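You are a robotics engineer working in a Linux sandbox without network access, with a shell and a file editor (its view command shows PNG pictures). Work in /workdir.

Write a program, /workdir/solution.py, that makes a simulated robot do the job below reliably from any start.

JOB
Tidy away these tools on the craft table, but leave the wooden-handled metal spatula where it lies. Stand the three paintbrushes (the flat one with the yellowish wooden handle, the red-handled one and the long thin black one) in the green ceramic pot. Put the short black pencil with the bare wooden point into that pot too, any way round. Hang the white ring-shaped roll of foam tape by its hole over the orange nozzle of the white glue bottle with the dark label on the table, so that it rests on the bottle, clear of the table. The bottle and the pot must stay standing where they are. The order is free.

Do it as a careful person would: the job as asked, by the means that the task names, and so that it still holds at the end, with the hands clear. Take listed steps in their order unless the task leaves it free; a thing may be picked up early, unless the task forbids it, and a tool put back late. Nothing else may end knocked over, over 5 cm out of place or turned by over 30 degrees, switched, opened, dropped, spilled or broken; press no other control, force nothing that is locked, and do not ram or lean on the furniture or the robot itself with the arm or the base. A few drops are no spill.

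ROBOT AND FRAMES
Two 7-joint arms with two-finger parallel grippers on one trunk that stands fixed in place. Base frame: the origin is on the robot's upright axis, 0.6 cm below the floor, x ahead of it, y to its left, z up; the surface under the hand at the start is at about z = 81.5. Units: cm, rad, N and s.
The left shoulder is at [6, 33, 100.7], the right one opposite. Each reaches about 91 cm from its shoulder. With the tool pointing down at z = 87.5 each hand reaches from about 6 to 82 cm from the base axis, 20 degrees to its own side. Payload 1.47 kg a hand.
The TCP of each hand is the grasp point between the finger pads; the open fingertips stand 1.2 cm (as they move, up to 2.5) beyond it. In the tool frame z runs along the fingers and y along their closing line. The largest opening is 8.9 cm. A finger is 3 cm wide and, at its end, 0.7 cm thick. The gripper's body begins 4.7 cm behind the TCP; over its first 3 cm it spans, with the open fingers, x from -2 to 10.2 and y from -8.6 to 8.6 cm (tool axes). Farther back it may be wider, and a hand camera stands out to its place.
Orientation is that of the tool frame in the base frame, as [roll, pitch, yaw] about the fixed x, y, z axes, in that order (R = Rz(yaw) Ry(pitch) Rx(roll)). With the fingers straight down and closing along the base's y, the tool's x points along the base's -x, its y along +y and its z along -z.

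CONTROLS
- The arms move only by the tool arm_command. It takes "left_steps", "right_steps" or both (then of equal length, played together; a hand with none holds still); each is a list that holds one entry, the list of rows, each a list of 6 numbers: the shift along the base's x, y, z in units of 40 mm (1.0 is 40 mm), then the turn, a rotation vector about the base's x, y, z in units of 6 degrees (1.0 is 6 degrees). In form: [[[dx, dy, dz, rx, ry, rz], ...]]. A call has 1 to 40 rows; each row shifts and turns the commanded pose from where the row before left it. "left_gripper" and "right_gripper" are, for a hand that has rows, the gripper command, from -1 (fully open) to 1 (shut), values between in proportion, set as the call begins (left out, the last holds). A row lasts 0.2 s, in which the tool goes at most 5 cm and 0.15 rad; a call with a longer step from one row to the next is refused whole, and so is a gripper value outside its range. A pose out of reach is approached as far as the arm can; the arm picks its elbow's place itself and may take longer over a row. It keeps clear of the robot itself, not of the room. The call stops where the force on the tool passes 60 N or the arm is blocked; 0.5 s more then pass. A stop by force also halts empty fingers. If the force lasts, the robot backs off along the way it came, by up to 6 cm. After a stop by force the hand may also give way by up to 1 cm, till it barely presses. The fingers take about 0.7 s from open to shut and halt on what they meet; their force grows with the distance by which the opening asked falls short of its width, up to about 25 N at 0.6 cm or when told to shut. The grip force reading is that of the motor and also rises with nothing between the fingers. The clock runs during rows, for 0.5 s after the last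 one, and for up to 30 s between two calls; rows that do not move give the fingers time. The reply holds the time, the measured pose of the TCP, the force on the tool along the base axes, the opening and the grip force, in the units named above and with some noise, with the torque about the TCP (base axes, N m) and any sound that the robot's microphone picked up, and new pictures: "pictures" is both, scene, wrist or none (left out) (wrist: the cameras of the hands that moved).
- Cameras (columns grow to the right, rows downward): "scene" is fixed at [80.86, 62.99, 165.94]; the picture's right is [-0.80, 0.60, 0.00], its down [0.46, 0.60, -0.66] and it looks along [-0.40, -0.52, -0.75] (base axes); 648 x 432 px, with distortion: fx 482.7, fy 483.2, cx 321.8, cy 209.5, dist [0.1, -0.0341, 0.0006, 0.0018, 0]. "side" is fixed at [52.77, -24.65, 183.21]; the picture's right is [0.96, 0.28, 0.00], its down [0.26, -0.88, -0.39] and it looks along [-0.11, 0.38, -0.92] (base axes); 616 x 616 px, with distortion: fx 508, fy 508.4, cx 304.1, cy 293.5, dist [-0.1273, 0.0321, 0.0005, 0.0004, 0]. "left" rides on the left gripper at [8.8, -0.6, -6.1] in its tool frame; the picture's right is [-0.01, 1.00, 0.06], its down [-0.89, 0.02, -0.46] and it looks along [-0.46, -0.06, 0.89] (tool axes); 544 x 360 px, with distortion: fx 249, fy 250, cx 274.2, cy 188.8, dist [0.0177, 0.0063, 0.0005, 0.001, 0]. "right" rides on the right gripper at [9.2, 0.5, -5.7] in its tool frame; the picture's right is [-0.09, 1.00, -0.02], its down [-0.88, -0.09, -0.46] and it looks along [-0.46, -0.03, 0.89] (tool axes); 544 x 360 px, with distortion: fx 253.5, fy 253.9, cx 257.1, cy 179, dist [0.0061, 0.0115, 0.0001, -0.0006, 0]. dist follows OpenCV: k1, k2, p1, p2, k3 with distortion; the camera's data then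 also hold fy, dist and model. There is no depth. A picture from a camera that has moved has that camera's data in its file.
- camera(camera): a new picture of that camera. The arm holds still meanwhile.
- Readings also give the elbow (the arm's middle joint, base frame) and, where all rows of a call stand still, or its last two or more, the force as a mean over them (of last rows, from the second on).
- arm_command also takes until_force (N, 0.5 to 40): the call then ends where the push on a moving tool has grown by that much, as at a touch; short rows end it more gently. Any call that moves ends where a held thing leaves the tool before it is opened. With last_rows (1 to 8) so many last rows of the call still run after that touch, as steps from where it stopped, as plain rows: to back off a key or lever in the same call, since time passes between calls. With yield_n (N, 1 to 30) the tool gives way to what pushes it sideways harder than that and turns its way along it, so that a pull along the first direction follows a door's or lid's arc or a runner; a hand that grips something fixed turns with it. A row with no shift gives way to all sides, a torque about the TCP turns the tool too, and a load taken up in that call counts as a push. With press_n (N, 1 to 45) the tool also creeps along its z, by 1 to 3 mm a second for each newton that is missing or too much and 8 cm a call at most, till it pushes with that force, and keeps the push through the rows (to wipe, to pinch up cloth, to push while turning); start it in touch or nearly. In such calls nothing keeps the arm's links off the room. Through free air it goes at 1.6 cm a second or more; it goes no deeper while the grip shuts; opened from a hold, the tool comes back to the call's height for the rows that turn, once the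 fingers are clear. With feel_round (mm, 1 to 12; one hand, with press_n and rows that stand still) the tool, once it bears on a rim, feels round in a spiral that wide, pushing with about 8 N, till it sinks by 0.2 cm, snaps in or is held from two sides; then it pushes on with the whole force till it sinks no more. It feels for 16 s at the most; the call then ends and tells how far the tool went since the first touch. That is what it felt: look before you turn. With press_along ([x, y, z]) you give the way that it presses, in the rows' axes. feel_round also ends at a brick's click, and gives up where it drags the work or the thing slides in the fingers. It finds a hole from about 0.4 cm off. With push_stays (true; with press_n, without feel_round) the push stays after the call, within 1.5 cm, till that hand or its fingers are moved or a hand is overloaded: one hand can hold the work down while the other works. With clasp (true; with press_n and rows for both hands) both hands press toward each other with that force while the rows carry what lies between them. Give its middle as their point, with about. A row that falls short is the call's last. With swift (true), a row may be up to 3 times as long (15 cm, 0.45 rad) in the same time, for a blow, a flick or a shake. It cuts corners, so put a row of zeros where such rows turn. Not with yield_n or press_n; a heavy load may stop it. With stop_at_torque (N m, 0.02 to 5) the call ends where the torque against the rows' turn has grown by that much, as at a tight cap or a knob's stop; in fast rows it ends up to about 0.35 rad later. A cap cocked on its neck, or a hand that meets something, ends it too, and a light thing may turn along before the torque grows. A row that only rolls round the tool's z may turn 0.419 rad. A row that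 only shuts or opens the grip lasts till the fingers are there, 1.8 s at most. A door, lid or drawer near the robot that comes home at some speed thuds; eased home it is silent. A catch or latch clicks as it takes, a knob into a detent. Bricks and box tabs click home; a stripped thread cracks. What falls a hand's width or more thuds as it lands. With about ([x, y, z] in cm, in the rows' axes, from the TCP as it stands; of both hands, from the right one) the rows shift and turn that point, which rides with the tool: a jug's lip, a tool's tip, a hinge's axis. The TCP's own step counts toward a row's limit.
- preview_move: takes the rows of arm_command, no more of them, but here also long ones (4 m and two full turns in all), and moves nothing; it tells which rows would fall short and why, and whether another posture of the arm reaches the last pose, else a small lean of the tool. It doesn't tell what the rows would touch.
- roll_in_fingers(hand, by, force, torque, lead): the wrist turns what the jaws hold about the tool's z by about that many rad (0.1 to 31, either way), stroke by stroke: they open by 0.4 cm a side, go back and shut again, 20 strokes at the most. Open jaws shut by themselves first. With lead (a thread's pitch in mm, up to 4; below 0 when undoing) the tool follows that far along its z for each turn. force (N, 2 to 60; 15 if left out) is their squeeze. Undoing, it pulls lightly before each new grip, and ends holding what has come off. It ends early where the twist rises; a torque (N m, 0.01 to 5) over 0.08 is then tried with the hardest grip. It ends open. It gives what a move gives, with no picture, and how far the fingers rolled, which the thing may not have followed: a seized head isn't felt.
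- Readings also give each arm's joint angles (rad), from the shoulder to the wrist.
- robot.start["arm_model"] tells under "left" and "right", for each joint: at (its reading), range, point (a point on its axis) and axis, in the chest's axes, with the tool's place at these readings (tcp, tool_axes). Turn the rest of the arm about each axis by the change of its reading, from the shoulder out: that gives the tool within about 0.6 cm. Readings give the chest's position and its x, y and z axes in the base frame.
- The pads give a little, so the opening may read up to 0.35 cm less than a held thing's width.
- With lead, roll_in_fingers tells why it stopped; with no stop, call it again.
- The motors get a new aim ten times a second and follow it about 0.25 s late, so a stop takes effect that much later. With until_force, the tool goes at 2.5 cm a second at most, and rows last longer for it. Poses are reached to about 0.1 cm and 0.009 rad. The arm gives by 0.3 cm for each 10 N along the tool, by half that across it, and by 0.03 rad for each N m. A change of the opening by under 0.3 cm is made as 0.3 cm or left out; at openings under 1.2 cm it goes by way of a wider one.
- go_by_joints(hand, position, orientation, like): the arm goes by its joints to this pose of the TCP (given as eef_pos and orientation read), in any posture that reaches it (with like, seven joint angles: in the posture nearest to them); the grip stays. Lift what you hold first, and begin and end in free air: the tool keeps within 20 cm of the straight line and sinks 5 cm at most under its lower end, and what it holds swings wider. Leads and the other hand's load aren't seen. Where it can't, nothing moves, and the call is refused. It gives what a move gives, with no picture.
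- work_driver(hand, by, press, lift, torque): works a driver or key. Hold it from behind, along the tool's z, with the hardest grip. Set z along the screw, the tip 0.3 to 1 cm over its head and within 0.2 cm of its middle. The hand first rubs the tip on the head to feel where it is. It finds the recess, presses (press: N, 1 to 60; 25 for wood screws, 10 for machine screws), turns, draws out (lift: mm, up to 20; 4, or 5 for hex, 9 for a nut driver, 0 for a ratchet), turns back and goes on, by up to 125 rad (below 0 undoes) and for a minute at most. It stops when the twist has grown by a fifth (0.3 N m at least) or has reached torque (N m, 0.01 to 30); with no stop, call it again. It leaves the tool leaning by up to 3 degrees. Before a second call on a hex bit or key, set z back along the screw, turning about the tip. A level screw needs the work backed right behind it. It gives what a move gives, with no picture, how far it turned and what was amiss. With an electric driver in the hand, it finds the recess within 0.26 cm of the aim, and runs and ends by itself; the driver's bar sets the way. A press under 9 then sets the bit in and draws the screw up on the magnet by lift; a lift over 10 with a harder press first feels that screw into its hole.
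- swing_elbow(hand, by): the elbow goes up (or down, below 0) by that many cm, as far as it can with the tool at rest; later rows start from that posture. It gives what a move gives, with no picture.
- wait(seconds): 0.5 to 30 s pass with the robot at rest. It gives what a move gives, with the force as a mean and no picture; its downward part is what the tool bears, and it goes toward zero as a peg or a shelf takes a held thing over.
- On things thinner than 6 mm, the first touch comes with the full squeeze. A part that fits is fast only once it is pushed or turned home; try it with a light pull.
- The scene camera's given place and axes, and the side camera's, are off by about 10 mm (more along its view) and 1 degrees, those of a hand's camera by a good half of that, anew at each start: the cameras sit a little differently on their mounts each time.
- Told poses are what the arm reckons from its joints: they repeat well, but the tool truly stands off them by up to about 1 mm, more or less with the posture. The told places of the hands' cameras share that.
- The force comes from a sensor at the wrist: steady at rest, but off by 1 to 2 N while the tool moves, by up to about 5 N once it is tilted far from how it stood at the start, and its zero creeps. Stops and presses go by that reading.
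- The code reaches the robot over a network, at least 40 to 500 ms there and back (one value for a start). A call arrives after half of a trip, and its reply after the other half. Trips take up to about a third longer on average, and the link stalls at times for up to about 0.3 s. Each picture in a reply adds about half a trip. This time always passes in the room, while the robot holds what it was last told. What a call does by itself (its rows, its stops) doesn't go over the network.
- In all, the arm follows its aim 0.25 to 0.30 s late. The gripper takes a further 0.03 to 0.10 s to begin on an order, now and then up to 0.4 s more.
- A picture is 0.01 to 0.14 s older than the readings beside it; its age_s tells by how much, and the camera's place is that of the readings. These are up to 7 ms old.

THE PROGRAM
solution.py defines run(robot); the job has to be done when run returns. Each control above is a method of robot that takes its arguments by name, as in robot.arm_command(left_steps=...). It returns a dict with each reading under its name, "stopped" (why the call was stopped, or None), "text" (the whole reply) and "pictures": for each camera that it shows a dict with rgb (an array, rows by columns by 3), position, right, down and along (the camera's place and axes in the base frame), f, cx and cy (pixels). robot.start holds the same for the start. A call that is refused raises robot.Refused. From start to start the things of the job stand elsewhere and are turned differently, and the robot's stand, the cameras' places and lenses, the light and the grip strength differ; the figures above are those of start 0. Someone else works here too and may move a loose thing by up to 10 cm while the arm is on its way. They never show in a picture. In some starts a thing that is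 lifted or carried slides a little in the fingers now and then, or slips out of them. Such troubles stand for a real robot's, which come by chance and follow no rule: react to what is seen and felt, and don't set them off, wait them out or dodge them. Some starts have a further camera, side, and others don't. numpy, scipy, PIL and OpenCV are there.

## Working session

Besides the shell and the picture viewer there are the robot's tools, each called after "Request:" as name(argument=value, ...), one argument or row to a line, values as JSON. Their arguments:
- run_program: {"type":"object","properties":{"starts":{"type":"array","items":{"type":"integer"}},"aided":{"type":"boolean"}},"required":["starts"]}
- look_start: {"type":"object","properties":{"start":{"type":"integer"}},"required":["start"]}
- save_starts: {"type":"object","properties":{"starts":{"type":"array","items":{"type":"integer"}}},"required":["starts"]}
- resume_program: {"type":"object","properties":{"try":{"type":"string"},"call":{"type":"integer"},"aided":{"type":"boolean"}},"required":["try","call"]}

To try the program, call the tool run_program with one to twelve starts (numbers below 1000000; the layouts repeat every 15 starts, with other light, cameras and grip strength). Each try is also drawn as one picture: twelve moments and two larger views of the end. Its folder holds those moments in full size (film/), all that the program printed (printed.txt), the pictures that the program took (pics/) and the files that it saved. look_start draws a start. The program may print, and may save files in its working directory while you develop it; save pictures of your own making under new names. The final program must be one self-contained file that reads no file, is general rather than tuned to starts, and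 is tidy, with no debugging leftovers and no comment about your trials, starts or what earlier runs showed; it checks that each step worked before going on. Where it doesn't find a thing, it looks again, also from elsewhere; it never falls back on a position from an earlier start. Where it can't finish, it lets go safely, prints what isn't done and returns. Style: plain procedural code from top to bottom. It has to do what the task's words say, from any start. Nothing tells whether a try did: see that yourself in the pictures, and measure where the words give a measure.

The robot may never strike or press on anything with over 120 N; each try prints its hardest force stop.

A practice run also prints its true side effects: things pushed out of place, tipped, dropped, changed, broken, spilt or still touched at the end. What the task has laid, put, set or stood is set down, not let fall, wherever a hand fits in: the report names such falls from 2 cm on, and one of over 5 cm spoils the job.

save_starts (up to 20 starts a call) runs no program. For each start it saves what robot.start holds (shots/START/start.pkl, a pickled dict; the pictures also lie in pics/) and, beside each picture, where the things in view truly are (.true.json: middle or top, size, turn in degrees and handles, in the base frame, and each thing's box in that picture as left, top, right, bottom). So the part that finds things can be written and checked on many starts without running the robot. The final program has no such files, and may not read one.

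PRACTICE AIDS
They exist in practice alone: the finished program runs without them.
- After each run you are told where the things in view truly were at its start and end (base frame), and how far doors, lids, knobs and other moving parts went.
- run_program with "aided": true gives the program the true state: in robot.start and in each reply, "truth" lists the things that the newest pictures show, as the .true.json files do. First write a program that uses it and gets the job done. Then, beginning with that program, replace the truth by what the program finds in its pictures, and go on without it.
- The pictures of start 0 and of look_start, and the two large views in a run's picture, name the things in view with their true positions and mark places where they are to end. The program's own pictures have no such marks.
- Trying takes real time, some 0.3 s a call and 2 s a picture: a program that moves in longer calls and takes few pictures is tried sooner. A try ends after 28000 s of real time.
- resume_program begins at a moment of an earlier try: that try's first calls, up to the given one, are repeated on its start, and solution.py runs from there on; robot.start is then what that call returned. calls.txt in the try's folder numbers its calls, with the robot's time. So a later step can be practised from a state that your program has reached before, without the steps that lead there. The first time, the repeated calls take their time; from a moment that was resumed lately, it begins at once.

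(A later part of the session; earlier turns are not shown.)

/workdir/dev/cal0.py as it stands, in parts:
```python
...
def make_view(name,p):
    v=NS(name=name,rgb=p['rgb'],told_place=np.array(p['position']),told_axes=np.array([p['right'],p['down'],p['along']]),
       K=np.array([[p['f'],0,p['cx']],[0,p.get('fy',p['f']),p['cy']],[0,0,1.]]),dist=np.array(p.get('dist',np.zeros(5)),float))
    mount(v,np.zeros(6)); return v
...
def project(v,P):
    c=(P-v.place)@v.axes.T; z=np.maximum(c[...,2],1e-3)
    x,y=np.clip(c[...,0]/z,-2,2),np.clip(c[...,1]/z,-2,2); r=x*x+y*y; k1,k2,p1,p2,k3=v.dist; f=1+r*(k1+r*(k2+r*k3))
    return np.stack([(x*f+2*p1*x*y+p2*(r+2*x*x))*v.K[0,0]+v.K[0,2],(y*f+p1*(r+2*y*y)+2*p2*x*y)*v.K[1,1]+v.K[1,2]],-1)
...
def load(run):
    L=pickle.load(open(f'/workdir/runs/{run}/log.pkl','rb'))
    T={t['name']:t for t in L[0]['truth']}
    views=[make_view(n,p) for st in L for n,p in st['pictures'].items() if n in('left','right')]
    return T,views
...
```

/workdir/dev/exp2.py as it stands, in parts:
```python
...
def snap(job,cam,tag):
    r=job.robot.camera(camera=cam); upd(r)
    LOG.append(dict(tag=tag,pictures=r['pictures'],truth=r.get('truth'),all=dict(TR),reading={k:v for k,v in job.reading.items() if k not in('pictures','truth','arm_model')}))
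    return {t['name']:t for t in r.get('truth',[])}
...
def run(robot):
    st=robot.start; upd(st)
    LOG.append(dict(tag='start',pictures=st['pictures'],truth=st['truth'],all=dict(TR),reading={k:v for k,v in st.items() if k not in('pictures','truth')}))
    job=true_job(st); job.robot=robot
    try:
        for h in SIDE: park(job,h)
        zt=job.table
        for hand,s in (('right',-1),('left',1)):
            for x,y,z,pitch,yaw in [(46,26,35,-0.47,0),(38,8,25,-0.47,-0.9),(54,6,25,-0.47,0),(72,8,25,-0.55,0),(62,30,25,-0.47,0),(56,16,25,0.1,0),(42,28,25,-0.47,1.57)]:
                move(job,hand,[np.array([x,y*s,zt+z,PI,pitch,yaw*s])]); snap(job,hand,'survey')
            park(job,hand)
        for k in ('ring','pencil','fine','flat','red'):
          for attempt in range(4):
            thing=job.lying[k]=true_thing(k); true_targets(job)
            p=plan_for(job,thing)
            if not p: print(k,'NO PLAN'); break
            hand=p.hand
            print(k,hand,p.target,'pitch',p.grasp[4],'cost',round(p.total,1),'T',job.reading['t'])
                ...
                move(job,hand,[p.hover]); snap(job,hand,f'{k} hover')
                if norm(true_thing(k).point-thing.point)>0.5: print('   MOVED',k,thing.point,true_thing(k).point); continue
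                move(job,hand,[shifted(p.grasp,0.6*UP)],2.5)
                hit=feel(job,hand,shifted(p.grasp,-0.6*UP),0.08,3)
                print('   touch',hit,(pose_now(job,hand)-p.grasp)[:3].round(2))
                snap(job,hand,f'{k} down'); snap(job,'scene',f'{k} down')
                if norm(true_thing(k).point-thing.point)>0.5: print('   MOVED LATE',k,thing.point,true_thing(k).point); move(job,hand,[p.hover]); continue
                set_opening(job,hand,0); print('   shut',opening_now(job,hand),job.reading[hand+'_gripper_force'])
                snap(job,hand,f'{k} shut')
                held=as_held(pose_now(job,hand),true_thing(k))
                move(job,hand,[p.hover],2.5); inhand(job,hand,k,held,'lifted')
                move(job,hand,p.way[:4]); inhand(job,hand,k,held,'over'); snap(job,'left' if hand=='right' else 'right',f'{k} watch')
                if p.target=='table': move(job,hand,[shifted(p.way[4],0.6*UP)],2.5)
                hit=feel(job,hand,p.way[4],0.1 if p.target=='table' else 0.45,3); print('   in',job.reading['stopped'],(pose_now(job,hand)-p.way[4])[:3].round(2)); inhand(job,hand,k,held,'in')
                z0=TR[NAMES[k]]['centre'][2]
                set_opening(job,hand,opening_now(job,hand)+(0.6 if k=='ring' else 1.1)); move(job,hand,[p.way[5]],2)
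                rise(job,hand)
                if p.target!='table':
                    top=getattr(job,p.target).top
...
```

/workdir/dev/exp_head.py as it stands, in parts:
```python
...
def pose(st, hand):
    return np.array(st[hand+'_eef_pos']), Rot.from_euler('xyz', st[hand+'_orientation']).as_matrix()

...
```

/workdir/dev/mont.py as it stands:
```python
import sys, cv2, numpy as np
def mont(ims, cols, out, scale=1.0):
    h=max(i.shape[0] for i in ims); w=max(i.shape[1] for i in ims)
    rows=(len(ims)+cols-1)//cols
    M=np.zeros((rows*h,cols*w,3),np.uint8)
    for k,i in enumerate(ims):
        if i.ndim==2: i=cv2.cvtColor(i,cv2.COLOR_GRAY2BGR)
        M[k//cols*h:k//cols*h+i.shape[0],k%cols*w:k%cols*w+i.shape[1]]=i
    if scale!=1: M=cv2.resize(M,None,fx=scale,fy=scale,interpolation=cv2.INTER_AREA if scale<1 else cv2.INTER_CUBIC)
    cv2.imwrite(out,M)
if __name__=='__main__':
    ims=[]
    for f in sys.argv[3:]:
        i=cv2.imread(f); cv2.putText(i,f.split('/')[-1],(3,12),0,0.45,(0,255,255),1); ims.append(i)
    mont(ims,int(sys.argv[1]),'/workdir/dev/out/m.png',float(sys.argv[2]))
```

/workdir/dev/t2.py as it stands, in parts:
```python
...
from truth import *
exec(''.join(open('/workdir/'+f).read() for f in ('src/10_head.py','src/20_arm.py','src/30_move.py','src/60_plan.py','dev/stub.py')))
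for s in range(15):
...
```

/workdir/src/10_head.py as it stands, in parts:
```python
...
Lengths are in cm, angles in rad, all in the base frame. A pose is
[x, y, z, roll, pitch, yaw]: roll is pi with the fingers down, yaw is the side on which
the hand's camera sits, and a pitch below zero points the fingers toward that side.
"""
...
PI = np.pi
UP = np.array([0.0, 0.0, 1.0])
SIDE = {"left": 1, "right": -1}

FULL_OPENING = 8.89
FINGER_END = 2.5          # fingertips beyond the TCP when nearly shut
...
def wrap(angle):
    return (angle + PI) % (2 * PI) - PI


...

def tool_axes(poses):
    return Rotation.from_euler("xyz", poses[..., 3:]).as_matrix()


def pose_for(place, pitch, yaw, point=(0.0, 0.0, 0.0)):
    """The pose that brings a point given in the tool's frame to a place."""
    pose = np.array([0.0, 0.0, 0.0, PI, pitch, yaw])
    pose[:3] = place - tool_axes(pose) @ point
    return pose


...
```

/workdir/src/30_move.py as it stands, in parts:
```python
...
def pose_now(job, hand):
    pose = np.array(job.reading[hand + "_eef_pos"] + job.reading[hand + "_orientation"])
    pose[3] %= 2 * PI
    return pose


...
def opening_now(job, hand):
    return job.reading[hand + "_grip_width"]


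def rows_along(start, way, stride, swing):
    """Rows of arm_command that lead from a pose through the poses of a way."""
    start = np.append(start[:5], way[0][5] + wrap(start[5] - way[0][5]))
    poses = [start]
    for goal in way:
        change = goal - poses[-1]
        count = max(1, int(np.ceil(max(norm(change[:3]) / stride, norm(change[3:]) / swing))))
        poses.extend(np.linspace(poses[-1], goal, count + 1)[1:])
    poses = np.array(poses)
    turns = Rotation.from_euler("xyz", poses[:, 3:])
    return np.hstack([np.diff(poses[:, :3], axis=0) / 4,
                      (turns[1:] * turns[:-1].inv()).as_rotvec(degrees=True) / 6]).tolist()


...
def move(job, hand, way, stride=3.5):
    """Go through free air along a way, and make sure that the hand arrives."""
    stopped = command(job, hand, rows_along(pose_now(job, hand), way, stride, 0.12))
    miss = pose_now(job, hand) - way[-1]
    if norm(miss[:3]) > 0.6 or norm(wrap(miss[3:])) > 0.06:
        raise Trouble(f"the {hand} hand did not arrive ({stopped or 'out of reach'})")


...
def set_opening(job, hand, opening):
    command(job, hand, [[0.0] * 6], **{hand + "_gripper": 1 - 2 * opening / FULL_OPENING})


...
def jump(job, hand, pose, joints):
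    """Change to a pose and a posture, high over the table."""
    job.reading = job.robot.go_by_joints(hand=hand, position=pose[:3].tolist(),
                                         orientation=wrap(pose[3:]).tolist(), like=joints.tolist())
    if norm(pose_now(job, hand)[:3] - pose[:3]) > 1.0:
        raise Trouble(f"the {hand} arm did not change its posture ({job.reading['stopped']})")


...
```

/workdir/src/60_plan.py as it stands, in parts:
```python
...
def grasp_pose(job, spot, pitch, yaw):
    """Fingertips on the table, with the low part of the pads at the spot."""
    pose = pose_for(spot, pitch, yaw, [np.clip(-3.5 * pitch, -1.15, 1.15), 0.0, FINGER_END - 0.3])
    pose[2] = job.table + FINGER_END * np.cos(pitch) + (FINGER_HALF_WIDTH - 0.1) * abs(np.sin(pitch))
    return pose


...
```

View /workdir/start0/pics/000_side.png

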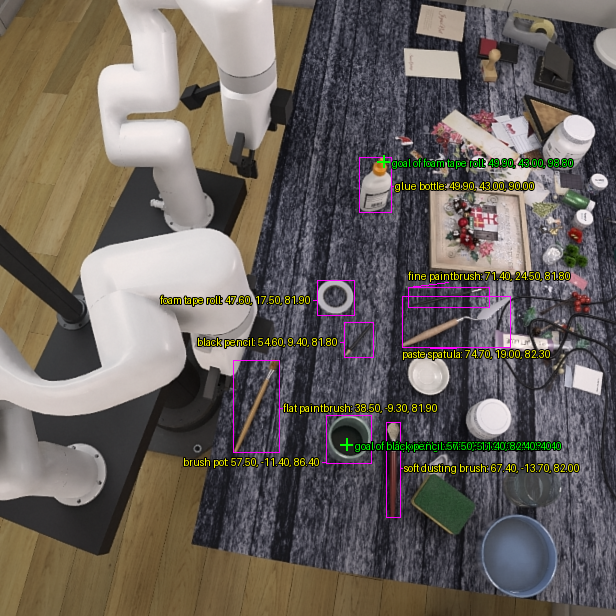

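View /workdir/dev/out/o1.png

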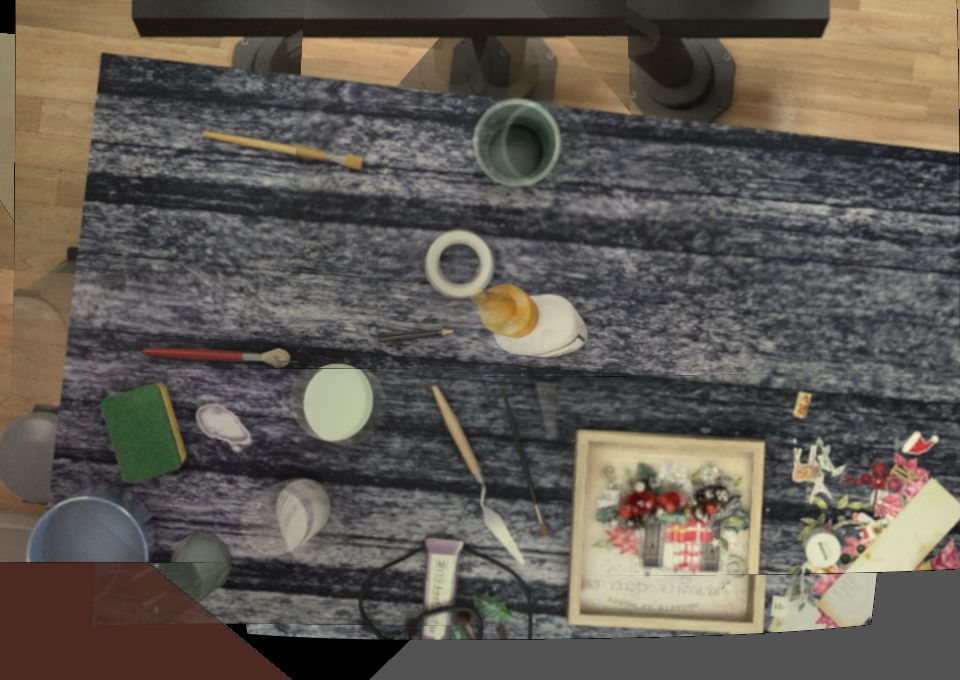

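```bash
cd /workdir && cat runs/009_start102/dbg.txt | cut -c1-220; cat runs/009_start102/calls.txt | tail -30 | cut -c1-200
```

```text
ring left bottle pitch -0.47 cost 0.6 T 55.7
   touch True [ 0.02 -0.    0.84]
   shut 0.0 22.8
   SLID ring lifted [-3.75 -0.01  7.3 ] tilt 0 exp 90.0 axis [ 0.4  0.  -0.9] w 0.0 71.3
   SLID ring over [-24.92   3.29   6.43] tilt 0 exp 89.0 axis [ 0.4  0.  -0.9] w 0.0 74.6
   in None [-0.    0.02 -0.16]
   SLID ring in [-21.56   3.16  -0.08] tilt 0 exp 89.0 axis [ 0.4  0.  -0.9] w 0.0 79.4
   END ring bottle fall 0.0 yaw -102.0 tilt 0 [0.  0.8] moved 0.0 0.0
pencil left pot pitch 0.25 cost 2.2 T 86.6
   touch True [-0.01  0.03  0.1 ]
   shut 0.0 22.8
   SLID pencil lifted [2.25 0.03 8.45] tilt 45 exp -0.0 axis [ 1.   0.  -0.2] w 0.0 104.7
   SLID pencil over [-14.8   26.62   5.32] tilt 45 exp 64.0 axis [ 1.   0.  -0.2] w 0.0 114.2
   in None [ 0.08 -0.09  0.17]
   SLID pencil in [-5.61 26.48  0.08] tilt 45 exp 64.0 axis [ 1.   0.  -0.2] w 0.0 120.8
   END pencil pot fall 0.0 yaw -33.0 tilt 45 [-0.1  0.8] moved 0.0 0.0
fine left pot pitch -0.25 cost 2.9 T 127.1
   touch True [ 0.03 -0.06  0.09]
   shut 0.61 27.2
   ok fine lifted [ 0.1  -0.01 -0.04] tilt 10 exp -0.0 axis [1.  0.  0.2] w 0.61 144.4
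   ok fine over [ 0.1  -0.07 -0.01] tilt 72 exp 71.0 axis [1.  0.  0.2] w 0.61 149.0
   in None [ 0.02 -0.1   0.08]
   ok fine in [ 0.05 -0.05  0.05] tilt 72 exp 71.0 axis [1.  0.  0.2] w 0.61 155.2
   TROUBLE fine the left hand did not arrive (out of reach) 1.67 [38.  -7.7 12.5] 158.6 []
    TROUBLE [45.3, -2.9, 81.9] 40.0 63
fine NO PLAN
flat right pot pitch 0.0 cost 3.0 T 160.9
   touch True [ 0.02 -0.01  0.14]
   shut 0.84 27.6
   ok flat lifted [-0.02 -0.1  -0.1 ] tilt 9 exp -0.0 axis [1. 0. 0.] w 0.84 183.2
   ok flat over [-0.04 -0.07  0.05] tilt 71 exp 71.0 axis [1. 0. 0.] w 0.84 188.1
   in None [ 0.04 -0.11  0.08]
   ok flat in [-0.09 -0.1   0.03] tilt 71 exp 71.0 axis [1. 0. 0.] w 0.84 194.5
   END flat pot fall 1.1 yaw -36.0 tilt 60 [ 0.4 16.2] moved 0.0 0.0
red left pot pitch 0.25 cost 6.8 T 203.8
   touch True [ 0.03 -0.01  0.1 ]
   shut 0.87 27.5
   ok red lifted [-0.03 -0.    0.05] tilt 0 exp -0.0 axis [ 1.   0.  -0.2] w 0.87 225.3
   ok red over [-0.    0.09  0.04] tilt 71 exp 71.0 axis [ 1.   0.  -0.2] w 0.87 232.0
   in stopped in row 24 (left hand): the force on the tool changed by as much as was asked; the commanded pose now lies on the row's line, as far along as the tool got [-0.03 -0.1   0.2 ]
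   ok red in [-0.06  0.06 -0.01] tilt 71 exp 71.0 axis [ 1.   0.  -0.2] w 0.87 238.7
   END red pot fall 0.9 yaw -120.0 tilt 59 [ 0.5 14.7] moved 0.6 0.0
142 207.4 s arm_command
143 210.0 s go_by_joints
144 213.3 s go_by_joints
145 215.2 s arm_command
146 217.5 s arm_command
147 217.7 s camera
148 219.3 s arm_command
149 221.7 s arm_command
150 221.9 s camera
151 222.2 s camera
152 223.4 s arm_command
153 223.6 s camera
154 225.3 s arm_command
155 225.5 s camera
156 225.8 s camera
157 232.0 s arm_command
158 232.1 s camera
159 232.4 s camera
160 232.7 s camera
161 238.7 s arm_command
162 238.9 s camera
163 239.2 s camera
164 240.4 s arm_command
165 242.0 s arm_command
166 243.7 s arm_command
167 248.0 s go_by_joints
168 248.2 s camera
169 249.6 s arm_command
170 249.8 s camera
171 250.2 s camera
```

```bash
cd /workdir && ls runs/009_start102 runs/009_start102/film; grep -v -E "(arm_command|camera|go_by_joints)$" runs/009_start102/calls.txt | head; cat runs/009_start102/printed.txt | head -20; grep -h TROUBLE runs/009_start10[379]/dbg.txt | cut -c1-200
```

```text
runs/009_start102:
calls.txt
dbg.txt
film
film.png
log.pkl
pics
printed.txt
solution.py

runs/009_start102/film:
00_0s.png
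01_24s.png
02_48s.png
03_72s.png
04_87s.png
05_105s.png
06_121s.png
07_141s.png
08_161s.png
09_195s.png
10_226s.png
11_250s.png
   TROUBLE ring the left hand did not arrive (stopped in row 3 (left hand): the held thing left the tool; the commanded pose is now the measured one) 0.0 [47.7 13.   7.7] 61.2 []
    TROUBLE [49.9, 15.1, 74.3] 30.0 0
   TROUBLE ring the left hand did not arrive (stopped in row 3 (left hand): the held thing left the tool; the commanded pose is now the measured one) 0.0 [47.8 12.   7.7] 73.3 []
    TROUBLE [49.9, 14.2, 74.3] 30.0 0
   TROUBLE fine the left hand did not arrive (out of reach) 0.59 [39.2 -4.3 20.9] 180.0 []
    TROUBLE [39.8, -4.3, 103.4] 23.0 22
   TROUBLE ring the left hand did not arrive (stopped in row 3 (left hand): the held thing left the tool; the commanded pose is now the measured one) 0.0 [56.6  4.4  7.9] 58.3 []
    TROUBLE [58.6, 6.4, 72.1] -152.0 0
   TROUBLE fine the left hand did not arrive (out of reach) 1.69 [ 48.5 -27.7  12.3] 138.7 []
    TROUBLE [57.2, -29.9, 79.4] -13.0 58
   TROUBLE fine the left hand did not arrive (out of reach) 0.61 [56.3 -5.2 21.2] 169.3 []
    TROUBLE [56.7, -5.2, 104.4] 22.0 23
```

```bash
cd /workdir && grep -n -i ring dev/exp1.py | cut -c1-220 | head -20; grep -h -i -A3 "^ring" runs/009_*/dbg.txt | grep -v SLID | cut -c1-100 | head -60; grep -i -h ring runs/008_*/printed.txt runs/007*/printed.txt | head
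```

```text
3:NAMES={'flat':'flat paintbrush','red':'soft dusting brush','fine':'fine paintbrush','pencil':'black pencil','ring':'foam tape roll'}
20:    yaw=bearing(rod.along*side); pitch=side*lean
94:            print(k,hand,p.var,'cost',round(b[0],1),'short',p.short,'t',round(time.time()-t0,1),'toward',np.degrees(bearing(tool_axes(p.way[4])[:,2])).round(),'T',job.reading['t'])
ring left bottle pitch -0.47 cost 1.1 T 48.5
   touch True [ 0.14 -0.06  0.87]
   shut 0.0 22.0
   TROUBLE ring the left hand did not arrive (stopped in row 3 (left hand): the held thing left the 
--
ring left bottle pitch -0.47 cost 1.1 T 63.3
   touch True [ 0.1  -0.12  0.85]
   shut 0.0 22.2
   TROUBLE ring the left hand did not arrive (stopped in row 3 (left hand): the held thing left the 
--
ring left bottle pitch -0.47 cost 1.1 T 74.8
   touch True [ 0.09 -0.02  0.87]
   shut 0.0 22.1
   TROUBLE ring the left hand did not arrive (stopped in row 3 (left hand): the held thing left the 
--
ring left bottle pitch -0.47 cost 1.1 T 89.0
   touch True [ 0.06 -0.11  0.84]
   shut 0.0 22.3
   TROUBLE ring the left hand did not arrive (stopped in row 3 (left hand): the held thing left the 
--
ring left bottle pitch -0.47 cost 0.6 T 55.7
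   touch True [ 0.02 -0.    0.84]
   shut 0.0 22.8
--
ring left bottle pitch -0.47 cost 0.7 T 49.9
   touch True [ 0.02 -0.13  0.84]
   shut 0.0 22.5
   TROUBLE ring the left hand did not arrive (stopped in row 3 (left hand): the held thing left the 
--
ring left bottle pitch -0.47 cost 0.7 T 63.2
   touch True [ 0.07 -0.01  0.83]
   shut 0.0 22.3
   TROUBLE ring the left hand did not arrive (stopped in row 3 (left hand): the held thing left the 
--
ring left bottle pitch -0.47 cost 0.7 T 75.4
   touch True [0.11 0.01 0.85]
   shut 0.0 21.8
--
ring left bottle pitch -0.47 cost 0.6 T 53.1
   touch True [ 0.03 -0.11  0.86]
   shut 0.0 18.3
   TROUBLE ring the left hand did not arrive (stopped in row 3 (left hand): the held thing left the 
--
ring left bottle pitch -0.47 cost 0.6 T 68.2
   touch True [ 0.12 -0.17  0.87]
   shut 0.0 17.8
   TROUBLE ring the left hand did not arrive (stopped in row 3 (left hand): the held thing left the 
--
ring left bottle pitch -0.47 cost 0.6 T 83.0
   touch True [ 0.08 -0.06  0.88]
   shut 0.0 18.1
   TROUBLE ring the left hand did not arrive (stopped in row 3 (left hand): the held thing left the 
--
ring left bottle pitch -0.47 cost 0.6 T 96.8
   touch True [ 0.   -0.07  0.86]
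   shut 0.0 18.6
   TROUBLE ring the left hand did not arrive (stopped in row 3 (left hand): the held thing left the 
--
ring left bottle pitch -0.47 cost 0.8 T 62.8
   touch True [ 0.01 -0.01 -0.  ]
```

```bash
cd /workdir/dev && cat > show.py <<'E'
import sys,pickle,cv2,numpy as np,re
from mont import mont
# show.py COLS SCALE run:regex[:cam] ...
ims=[]
for a in sys.argv[3:]:
    run,pat,*cam=a.split(':')
    L=pickle.load(open(f'/workdir/runs/{run}/log.pkl','rb'))
    for e in L:
        if re.search(pat,e['tag']):
            for n,p in e['pictures'].items():
                if cam and not re.search(cam[0],n): continue
                im=p['rgb'][...,::-1].copy(); cv2.putText(im,run[4:]+' '+e['tag'],(3,12),0,0.45,(0,255,255),1); ims.append(im)
mont(ims,int(sys.argv[1]),'/workdir/dev/out/m.png',float(sys.argv[2]))
E
python show.py 3 0.8 '009_start102:ring (hover|down|shut):left|right' '009_start103:ring (hover|down|shut):left|right'
```

```text
(no output)
```

View /workdir/dev/out/m.png

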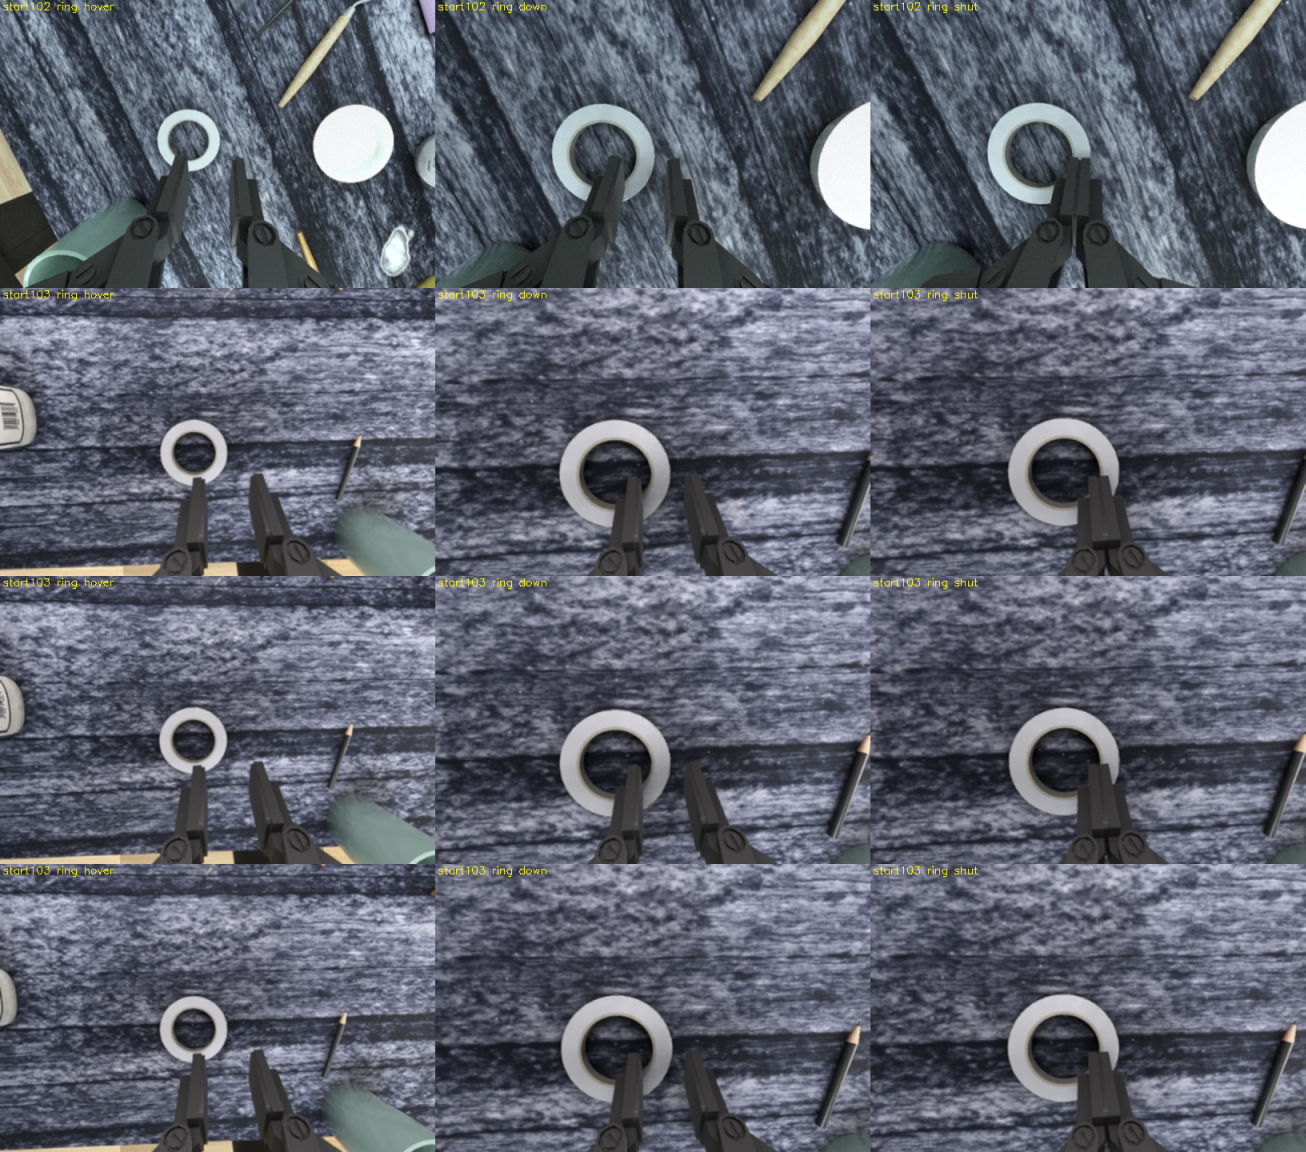

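```bash
cd /workdir && python - <<'E'
import re
def sub(f,a,b):
    s=open(f).read(); assert a in s,(f,a); open(f,'w').write(s.replace(a,b))
sub('src/60_plan.py','np.clip(-3.5 * pitch','np.clip(3.5 * pitch')
sub('src/10_head.py','''[x, y, z, roll, pitch, yaw]: roll is pi with the fingers down, yaw is the side on which
the hand's camera sits, and a pitch below zero points the fingers toward that side.''','''[x, y, z, roll, pitch, yaw]: at zero roll and pitch the fingers point down, yaw is the side
on which the hand's camera sits, and a pitch below zero points the fingers toward that side.''')
sub('src/10_head.py','''def tool_axes(poses):
    return Rotation.from_euler("xyz", poses[..., 3:]).as_matrix()
''','''def attitude(poses):
    return Rotation.from_euler("yxz", poses[..., [4, 3, 5]]) * FINGERS_DOWN


def tool_axes(poses):
    return attitude(poses).as_matrix()
''')
sub('src/10_head.py','SIDE = {"left": 1, "right": -1}\n','SIDE = {"left": 1, "right": -1}\nFINGERS_DOWN = Rotation.from_rotvec([PI, 0.0, 0.0])\n')
sub('src/10_head.py','[0.0, 0.0, 0.0, PI, pitch, yaw]','[0.0, 0.0, 0.0, 0.0, pitch, yaw]')
sub('src/30_move.py','''    pose = np.array(job.reading[hand + "_eef_pos"] + job.reading[hand + "_orientation"])
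    pose[3] %= 2 * PI
    return pose
''','''    turn = Rotation.from_euler("xyz", job.reading[hand + "_orientation"]) * FINGERS_DOWN
    return np.append(job.reading[hand + "_eef_pos"], turn.as_euler("yxz")[[1, 0, 2]])
''')
sub('src/30_move.py','turns = Rotation.from_euler("xyz", poses[:, 3:])','turns = attitude(poses)')
sub('src/30_move.py','''position=pose[:3].tolist(),
                                         orientation=wrap(pose[3:]).tolist(), like=joints.tolist())''','''position=pose[:3].tolist(), like=joints.tolist(),
                                         orientation=attitude(pose).as_euler("xyz").tolist())''')
sub('dev/exp2.py','zt+z,PI,pitch','zt+z,0,pitch')
sub('dev/exp2.py','''                snap(job,hand,f'{k} shut')
''','''                snap(job,hand,f'{k} shut')
                if opening_now(job,hand)<0.2: set_opening(job,hand,2); move(job,hand,[p.hover]); continue
''')
E
cat > dev/build_exp.sh <<'E'
cd /workdir; cat src/10_head.py src/20_arm.py src/30_move.py src/60_plan.py dev/stub.py dev/exp2.py > solution.py
E
sh dev/build_exp.sh
```

```text
(no output)
```

Request:
run_program(
  starts=[111,112,113,114,115,102],
  aided=true,
)

```text
start 111: the program ran to its end; ended at 225 s after 178 calls; force stops 0; side effects: none; picture: runs/010_start111/film.png
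truly, at the start (base frame, cm): paste spatula middle [73.2, 10.5, 74.1], turned -146.0 degrees; flat paintbrush middle [62.6, -20.0, 73.8], turned -96.0 degrees; brush pot middle [48.0, -15.3, 77.9], turned 118.0 degrees; soft dusting brush middle [35.6, -16.3, 73.9], turned 60.0 degrees; fine paintbrush middle [70.8, 15.8, 73.7], turned 23.0 degrees; black pencil middle [52.3, 7.0, 73.7], turned 72.0 degrees; foam tape roll middle [40.1, 7.2, 73.8], turned 90.0 degrees; glue bottle middle [48.7, 20.7, 81.2], turned -167.0 degrees
truly, at the end (base frame, cm): paste spatula middle [73.2, 10.5, 74.1], turned -146.0 degrees; flat paintbrush middle [48.3, -17.4, 81.7], turned -85.0 degrees; brush pot middle [48.1, -15.4, 77.9], turned 118.0 degrees; soft dusting brush middle [49.4, -13.9, 81.3], turned -1.0 degrees; fine paintbrush middle [50.1, -15.1, 81.3], turned 34.0 degrees; black pencil middle [49.2, -14.7, 77.5], turned 114.0 degrees; foam tape roll middle [48.6, 21.3, 83.2], turned 98.0 degrees; glue bottle middle [48.7, 20.6, 81.2], turned -167.0 degrees

start 112: the program ran to its end; ended at 311 s after 177 calls; force stops 0; side effects: none; picture: runs/010_start112/film.png
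truly, at the start (base frame, cm): paste spatula middle [76.1, 9.2, 74.8], turned -147.0 degrees; flat paintbrush middle [64.1, -20.0, 74.5], turned -87.0 degrees; brush pot middle [57.0, -1.9, 78.6], turned -90.0 degrees; soft dusting brush middle [48.4, -11.8, 74.6], turned 82.0 degrees; fine paintbrush middle [73.8, 14.6, 74.4], turned 23.0 degrees; black pencil middle [41.4, -13.4, 74.4], turned 62.0 degrees; foam tape roll middle [48.1, 7.8, 74.5], turned 164.0 degrees; glue bottle middle [49.5, 15.4, 82.1], turned 19.0 degrees; small sorting dish middle [68.7, -6.8, 75.3], turned -74.0 degrees
truly, at the end (base frame, cm): paste spatula middle [76.1, 9.2, 74.8], turned -147.0 degrees; flat paintbrush middle [57.7, -3.8, 82.5], turned -65.0 degrees; brush pot middle [57.0, -1.9, 78.6], turned -90.0 degrees; soft dusting brush middle [57.4, 0.2, 82.1], turned 26.0 degrees; fine paintbrush middle [59.0, -1.5, 82.1], turned 36.0 degrees; black pencil middle [56.9, -2.1, 77.9], turned -164.0 degrees; foam tape roll middle [49.7, 15.5, 84.4], turned 150.0 degrees; glue bottle middle [49.5, 15.4, 82.1], turned 18.0 degrees; small sorting dish middle [68.7, -6.8, 75.3], turned -74.0 degrees; clear wrapper middle [67.7, 16.5, 74.6], its own corners [[64.5, 16.9, 74.1], [65.2, 14.6, 74.1], [70.9, 16.8, 74.1], [70.4, 18.2, 74.1]], 73% lying open

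start 113: the program ran to its end; ended at 301 s after 186 calls; force stops 0; side effects: none; picture: runs/010_start113/film.png
truly, at the start (base frame, cm): paste spatula middle [77.7, 8.6, 82.5], turned -146.0 degrees; flat paintbrush middle [65.1, -23.9, 82.3], turned -79.0 degrees; brush pot middle [53.9, -0.8, 86.8], turned 55.0 degrees; soft dusting brush middle [37.3, -27.2, 82.4], turned 54.0 degrees; fine paintbrush middle [75.0, 14.5, 82.1], turned 24.0 degrees; black pencil middle [48.4, -19.8, 82.2], turned -36.0 degrees; foam tape roll middle [40.3, 4.5, 82.3], turned 74.0 degrees; glue bottle middle [59.6, 23.0, 90.6], turned -143.0 degrees
truly, at the end (base frame, cm): paste spatula middle [77.7, 8.6, 82.5], turned -146.0 degrees; flat paintbrush middle [54.3, 1.4, 90.9], turned 84.0 degrees; brush pot middle [54.0, -0.8, 86.8], turned 56.0 degrees; soft dusting brush middle [55.1, -2.6, 90.4], turned -21.0 degrees; fine paintbrush middle [56.3, -0.3, 90.5], turned -18.0 degrees; black pencil middle [53.9, -0.3, 86.1], turned -179.0 degrees; foam tape roll middle [59.2, 23.6, 92.9], turned 99.0 degrees; glue bottle middle [59.6, 23.0, 90.6], turned -143.0 degrees; small sorting dish middle [72.8, -5.0, 83.1], turned -72.0 degrees; clear wrapper middle [68.4, 16.5, 82.4], its own corners [[64.8, 16.8, 81.8], [65.7, 14.3, 81.8], [71.8, 16.9, 81.8], [71.3, 18.4, 81.9]], 72% lying open

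start 114: the program ran to its end; ended at 218 s after 176 calls; force stops 0; side effects: none; picture: runs/010_start114/film.png
truly, at the start (base frame, cm): paste spatula middle [76.6, 2.9, 81.1], turned -152.0 degrees; flat paintbrush middle [61.6, -23.5, 80.7], turned -101.0 degrees; brush pot middle [58.9, 6.9, 85.2], turned 152.0 degrees; soft dusting brush middle [31.0, -33.5, 80.8], turned 54.0 degrees; fine paintbrush middle [74.5, 8.9, 80.6], turned 17.0 degrees; black pencil middle [36.6, 0.0, 80.6], turned 156.0 degrees; foam tape roll middle [42.0, 13.4, 80.7], turned -74.0 degrees; glue bottle middle [53.3, 15.3, 88.6], turned -31.0 degrees
truly, at the end (base frame, cm): paste spatula middle [76.6, 2.9, 81.1], turned -152.0 degrees; flat paintbrush middle [61.4, 6.3, 89.5], turned 15.0 degrees; brush pot middle [59.1, 7.0, 85.2], turned 152.0 degrees; soft dusting brush middle [60.0, 6.7, 88.9], turned -8.0 degrees; fine paintbrush middle [60.7, 8.4, 88.8], turned 64.0 degrees; black pencil middle [59.3, 6.7, 84.4], turned -122.0 degrees; foam tape roll middle [53.8, 15.4, 91.0], turned -76.0 degrees; glue bottle middle [53.3, 15.2, 88.6], turned -31.0 degrees; clear wrapper middle [68.4, 11.0, 80.8], its own corners [[64.9, 11.8, 80.3], [65.8, 9.0, 80.5], [71.5, 11.4, 80.5], [71.4, 12.7, 80.3]], 77% lying open; small sorting dish middle [71.7, -10.9, 81.5], turned -50.0 degrees

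start 115: the program ran to its end; ended at 241 s after 176 calls; force stops 0; side effects: none; picture: runs/010_start115/film.png
truly, at the start (base frame, cm): paste spatula middle [76.0, 9.5, 73.7], turned -146.0 degrees; flat paintbrush middle [46.9, -21.3, 73.5], turned -156.0 degrees; brush pot middle [54.8, -1.6, 77.5], turned 25.0 degrees; soft dusting brush middle [64.6, -18.9, 73.5], turned 117.0 degrees; fine paintbrush middle [73.5, 14.9, 73.3], turned 24.0 degrees; black pencil middle [40.3, -10.5, 73.4], turned 35.0 degrees; foam tape roll middle [41.1, 1.7, 73.4], turned -82.0 degrees; glue bottle middle [58.5, 18.4, 81.2], turned 178.0 degrees; paper hat cutout middle [65.0, 60.7, 73.1], turned 147.0 degrees; greeting card middle [65.9, 78.9, 73.0], turned -83.0 degrees; fox card middle [62.0, 47.9, 73.1], turned -41.0 degrees; plywood sledge shape middle [69.2, 56.5, 73.3], turned 70.0 degrees; paper poinsettia middle [69.4, 56.8, 73.0], turned 64.0 degrees; paper poinsettia middle [71.0, 58.2, 73.1], turned -14.0 degrees; paper baubles cutout middle [70.7, 53.2, 73.2], turned -130.0 degrees
truly, at the end (base frame, cm): paste spatula middle [76.0, 9.5, 73.7], turned -146.0 degrees; flat paintbrush middle [56.2, -3.3, 81.5], turned -22.0 degrees; brush pot middle [54.8, -1.6, 77.5], turned 26.0 degrees; soft dusting brush middle [55.8, 0.0, 80.8], turned 17.0 degrees; fine paintbrush middle [56.6, -0.9, 80.8], turned 39.0 degrees; black pencil middle [55.5, -1.2, 76.9], turned 112.0 degrees; foam tape roll middle [58.5, 19.1, 83.3], turned -97.0 degrees; glue bottle middle [58.5, 18.4, 81.2], turned 178.0 degrees; small sorting dish middle [72.1, -2.0, 74.3], turned -45.0 degrees; clear wrapper middle [67.5, 16.6, 73.5], its own corners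 [[64.3, 16.9, 73.0], [65.1, 14.6, 73.0], [70.6, 17.0, 73.0], [70.2, 18.4, 73.1]], 73% lying open

start 102: the program ran to its end; ended at 238 s after 176 calls; force stops 0; side effects: none; picture: runs/010_start102/film.png
truly, at the start (base frame, cm): paste spatula middle [77.7, 4.6, 74.8], turned -153.0 degrees; flat paintbrush middle [61.9, -23.8, 74.6], turned -95.0 degrees; brush pot middle [44.1, -4.3, 78.6], turned 97.0 degrees; soft dusting brush middle [40.7, -18.5, 74.6], turned 6.0 degrees; fine paintbrush middle [75.9, 10.2, 74.4], turned 17.0 degrees; black pencil middle [40.6, -30.5, 74.5], turned -32.0 degrees; foam tape roll middle [56.3, 1.2, 74.5], turned -102.0 degrees; glue bottle middle [62.7, 19.6, 81.9], turned 74.0 degrees; clear wrapper middle [70.2, 12.8, 74.6], its own corners [[67.0, 13.4, 74.1], [67.5, 11.1, 74.1], [73.3, 12.8, 74.1], [73.0, 14.2, 74.2]], 72% lying open
truly, at the end (base frame, cm): paste spatula middle [77.7, 4.6, 74.8], turned -153.0 degrees; flat paintbrush middle [45.1, -6.3, 82.5], turned -40.0 degrees; brush pot middle [44.1, -4.3, 78.6], turned 97.0 degrees; soft dusting brush middle [45.4, -2.8, 82.0], turned -1.0 degrees; fine paintbrush middle [46.0, -4.0, 81.9], turned 28.0 degrees; black pencil middle [44.9, -4.0, 78.0], turned 104.0 degrees; foam tape roll middle [63.4, 19.4, 84.0], turned -89.0 degrees; glue bottle middle [62.7, 19.6, 81.9], turned 74.0 degrees
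```

```bash
cd /workdir && for s in 111 112 113 114 115 102; do echo == $s; grep -E "^[a-z]|END|SLID|TROUBLE|MOVED|   in " runs/010_start$s/dbg.txt | sed 's/stopped in row.*got/STOP/' | cut -c1-110 | grep -E "ring|pencil|STOP|MOVED|table"; done; grep -A12 "^ring" runs/010_start111/dbg.txt | cut -c1-130 | head -9
```

```text
== 111
ring left bottle pitch -0.47 cost 0.8 T 50.3
   in STOP [-0.02 -0.01  2.68]
   END ring bottle fall 3.9 yaw 98.0 tilt 26 [ 7.7 11.8] moved 0.0 0.1
pencil right pot pitch 0.0 cost 3.7 T 77.5
   END pencil pot fall 2.0 yaw 141.0 tilt 49 [0.4 7.3] moved 0.0 0.0
== 112
ring right bottle pitch -0.47 cost 2.0 T 67.1
   in STOP [ 0.09 -0.02  2.94]
   END ring bottle fall 4.0 yaw 150.0 tilt 7 [ 9.3 11.4] moved 0.0 0.0
pencil left pot pitch 0.0 cost 3.9 T 106.6
   END pencil pot fall 2.1 yaw -164.0 tilt 48 [0.3 7.3] moved 0.0 0.0
== 113
ring left bottle pitch -0.47 cost 1.2 T 63.4
   MOVED LATE ring [40.3  4.5 81.8] [40.   0.9 81.8]
ring left bottle pitch -0.47 cost 1.2 T 78.5
   in STOP [0.12 0.05 3.21]
   SLID ring in [ 0.02 -0.01 -0.35] tilt 3 exp 90.0 axis [ 0.5 -0.  -0.9] w 1.15 105.0
   END ring bottle fall 4.6 yaw 99.0 tilt 26 [ 8.3 13.9] moved 0.0 0.0
pencil left pot pitch -0.5 cost 3.6 T 112.2
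   END pencil pot fall 1.2 yaw -167.0 tilt 87 [0.4 8.1] moved 0.0 0.0
== 114
ring left bottle pitch -0.47 cost 1.2 T 51.7
   in STOP [-0.   -0.03  3.23]
   END ring bottle fall 4.2 yaw -76.0 tilt 15 [ 9.1 12.3] moved 0.0 0.1
pencil left pot pitch 0.0 cost 3.6 T 77.7
   END pencil pot fall 2.1 yaw -133.0 tilt 50 [0.3 7.9] moved 0.0 0.0
== 115
ring left bottle pitch -0.47 cost 0.6 T 52.3
   in STOP [ 0.1  -0.03  2.96]
   END ring bottle fall 4.2 yaw -97.0 tilt 26 [ 8.1 12.4] moved 0.0 0.0
pencil left pot pitch 0.0 cost 3.9 T 81.1
   END pencil pot fall 1.9 yaw 128.0 tilt 48 [0.4 7.2] moved 0.0 0.0
== 102
ring left bottle pitch -0.47 cost 0.7 T 52.4
   in STOP [-0.01 -0.11  2.89]
   END ring bottle fall 4.0 yaw -89.0 tilt 25 [ 7.6 12.2] moved 0.0 0.0
pencil left pot pitch 0.0 cost 4.3 T 79.2
   END pencil pot fall 2.1 yaw 98.0 tilt 48 [0.4 7.2] moved 0.0 0.0
ring left bottle pitch -0.47 cost 0.8 T 50.3
   touch True [0.05 0.08 0.06]
   shut 1.16 22.9
   ok ring lifted [ 0.03  0.1  -0.1 ] tilt 2 exp 90.0 axis [ 0.5 -0.  -0.9] w 1.12 65.3
   ok ring over [-0.01  0.07 -0.07] tilt 1 exp 89.0 axis [ 0.5 -0.  -0.9] w 1.12 68.1
   in stopped in row 12 (left hand): the force on the tool changed by as much as was asked; the commanded pose now lies on the row
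   ok ring in [ 0.08  0.01 -0.16] tilt 4 exp 90.0 axis [ 0.5 -0.  -0.9] w 1.12 71.5
   END ring bottle fall 3.9 yaw 98.0 tilt 26 [ 7.7 11.8] moved 0.0 0.1
pencil right pot pitch 0.0 cost 3.7 T 77.5
```

View /workdir/runs/010_start113/film.png

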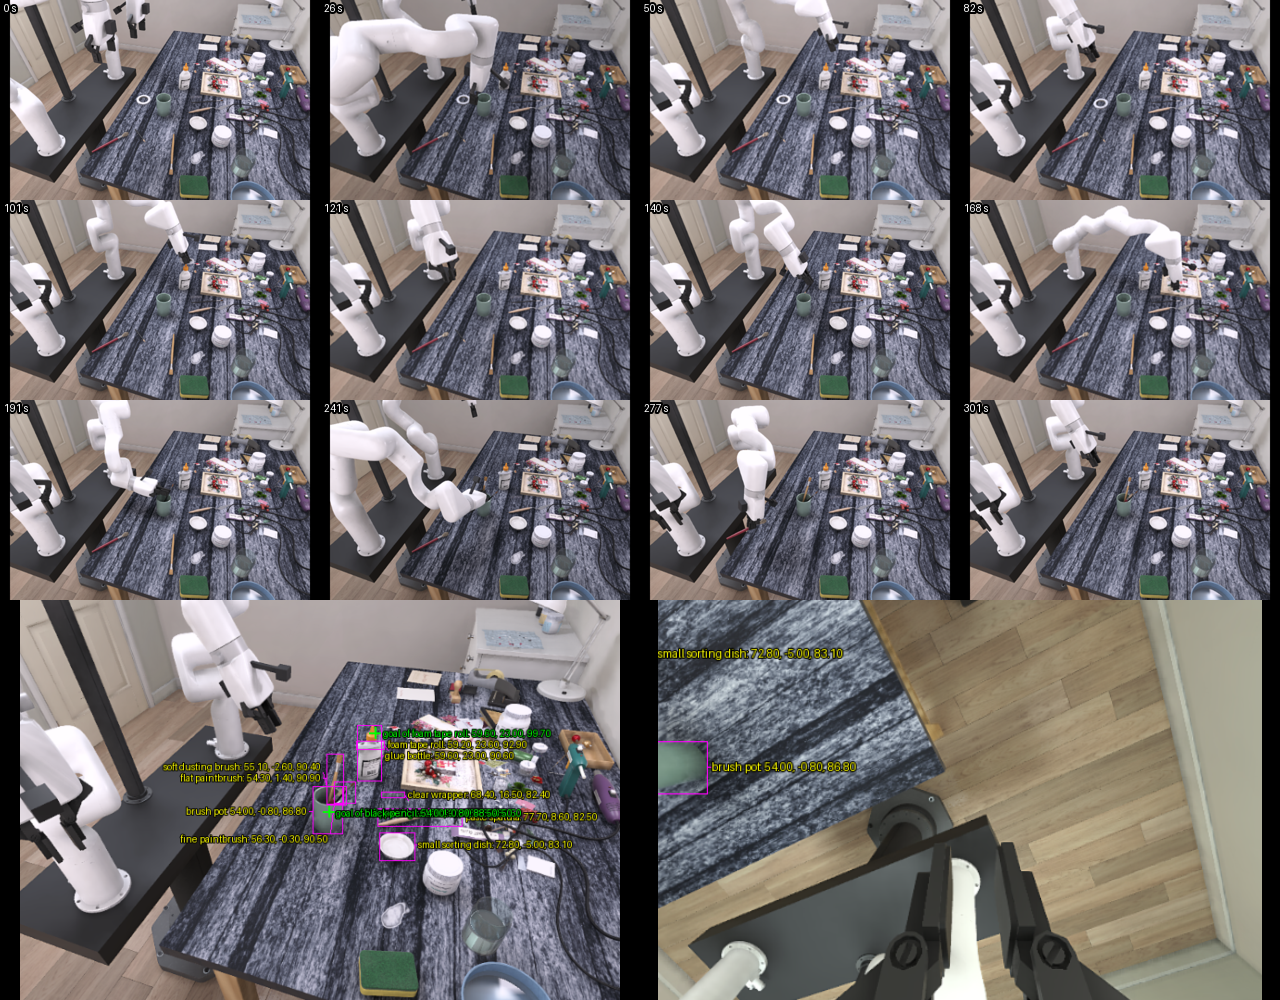

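```bash
cd /workdir/dev && python - <<'E'
import pickle,cv2,numpy as np
from mont import mont
from cal0 import *
ims=[]
for s in (111,113,114):
    L=pickle.load(open(f'/workdir/runs/010_start{s}/log.pkl','rb'))
    for e in L:
        if e['tag'].startswith('ring in') or e['tag'].startswith('ring over'):
            for n,p in e['pictures'].items():
                v=make_view(n,p); im=p['rgb'][...,::-1].copy()
                b=e['all']['glue bottle']; tip=np.array(b['centre'][:2]+[b['foot_top_z'][1]])
                u=project(v,tip).astype(int)
                if n=='scene':
                    if 'over' in e['tag']: continue
                    im=cv2.resize(im[max(0,u[1]-30):u[1]+30,u[0]-45:u[0]+45],None,fx=6,fy=6,interpolation=cv2.INTER_CUBIC)
                else: cv2.circle(im,tuple(u),2,(255,0,0),-1)
                ims.append(im)
mont(ims,3,'out/m.png',0.9)
E
```

```text
(no output)
```

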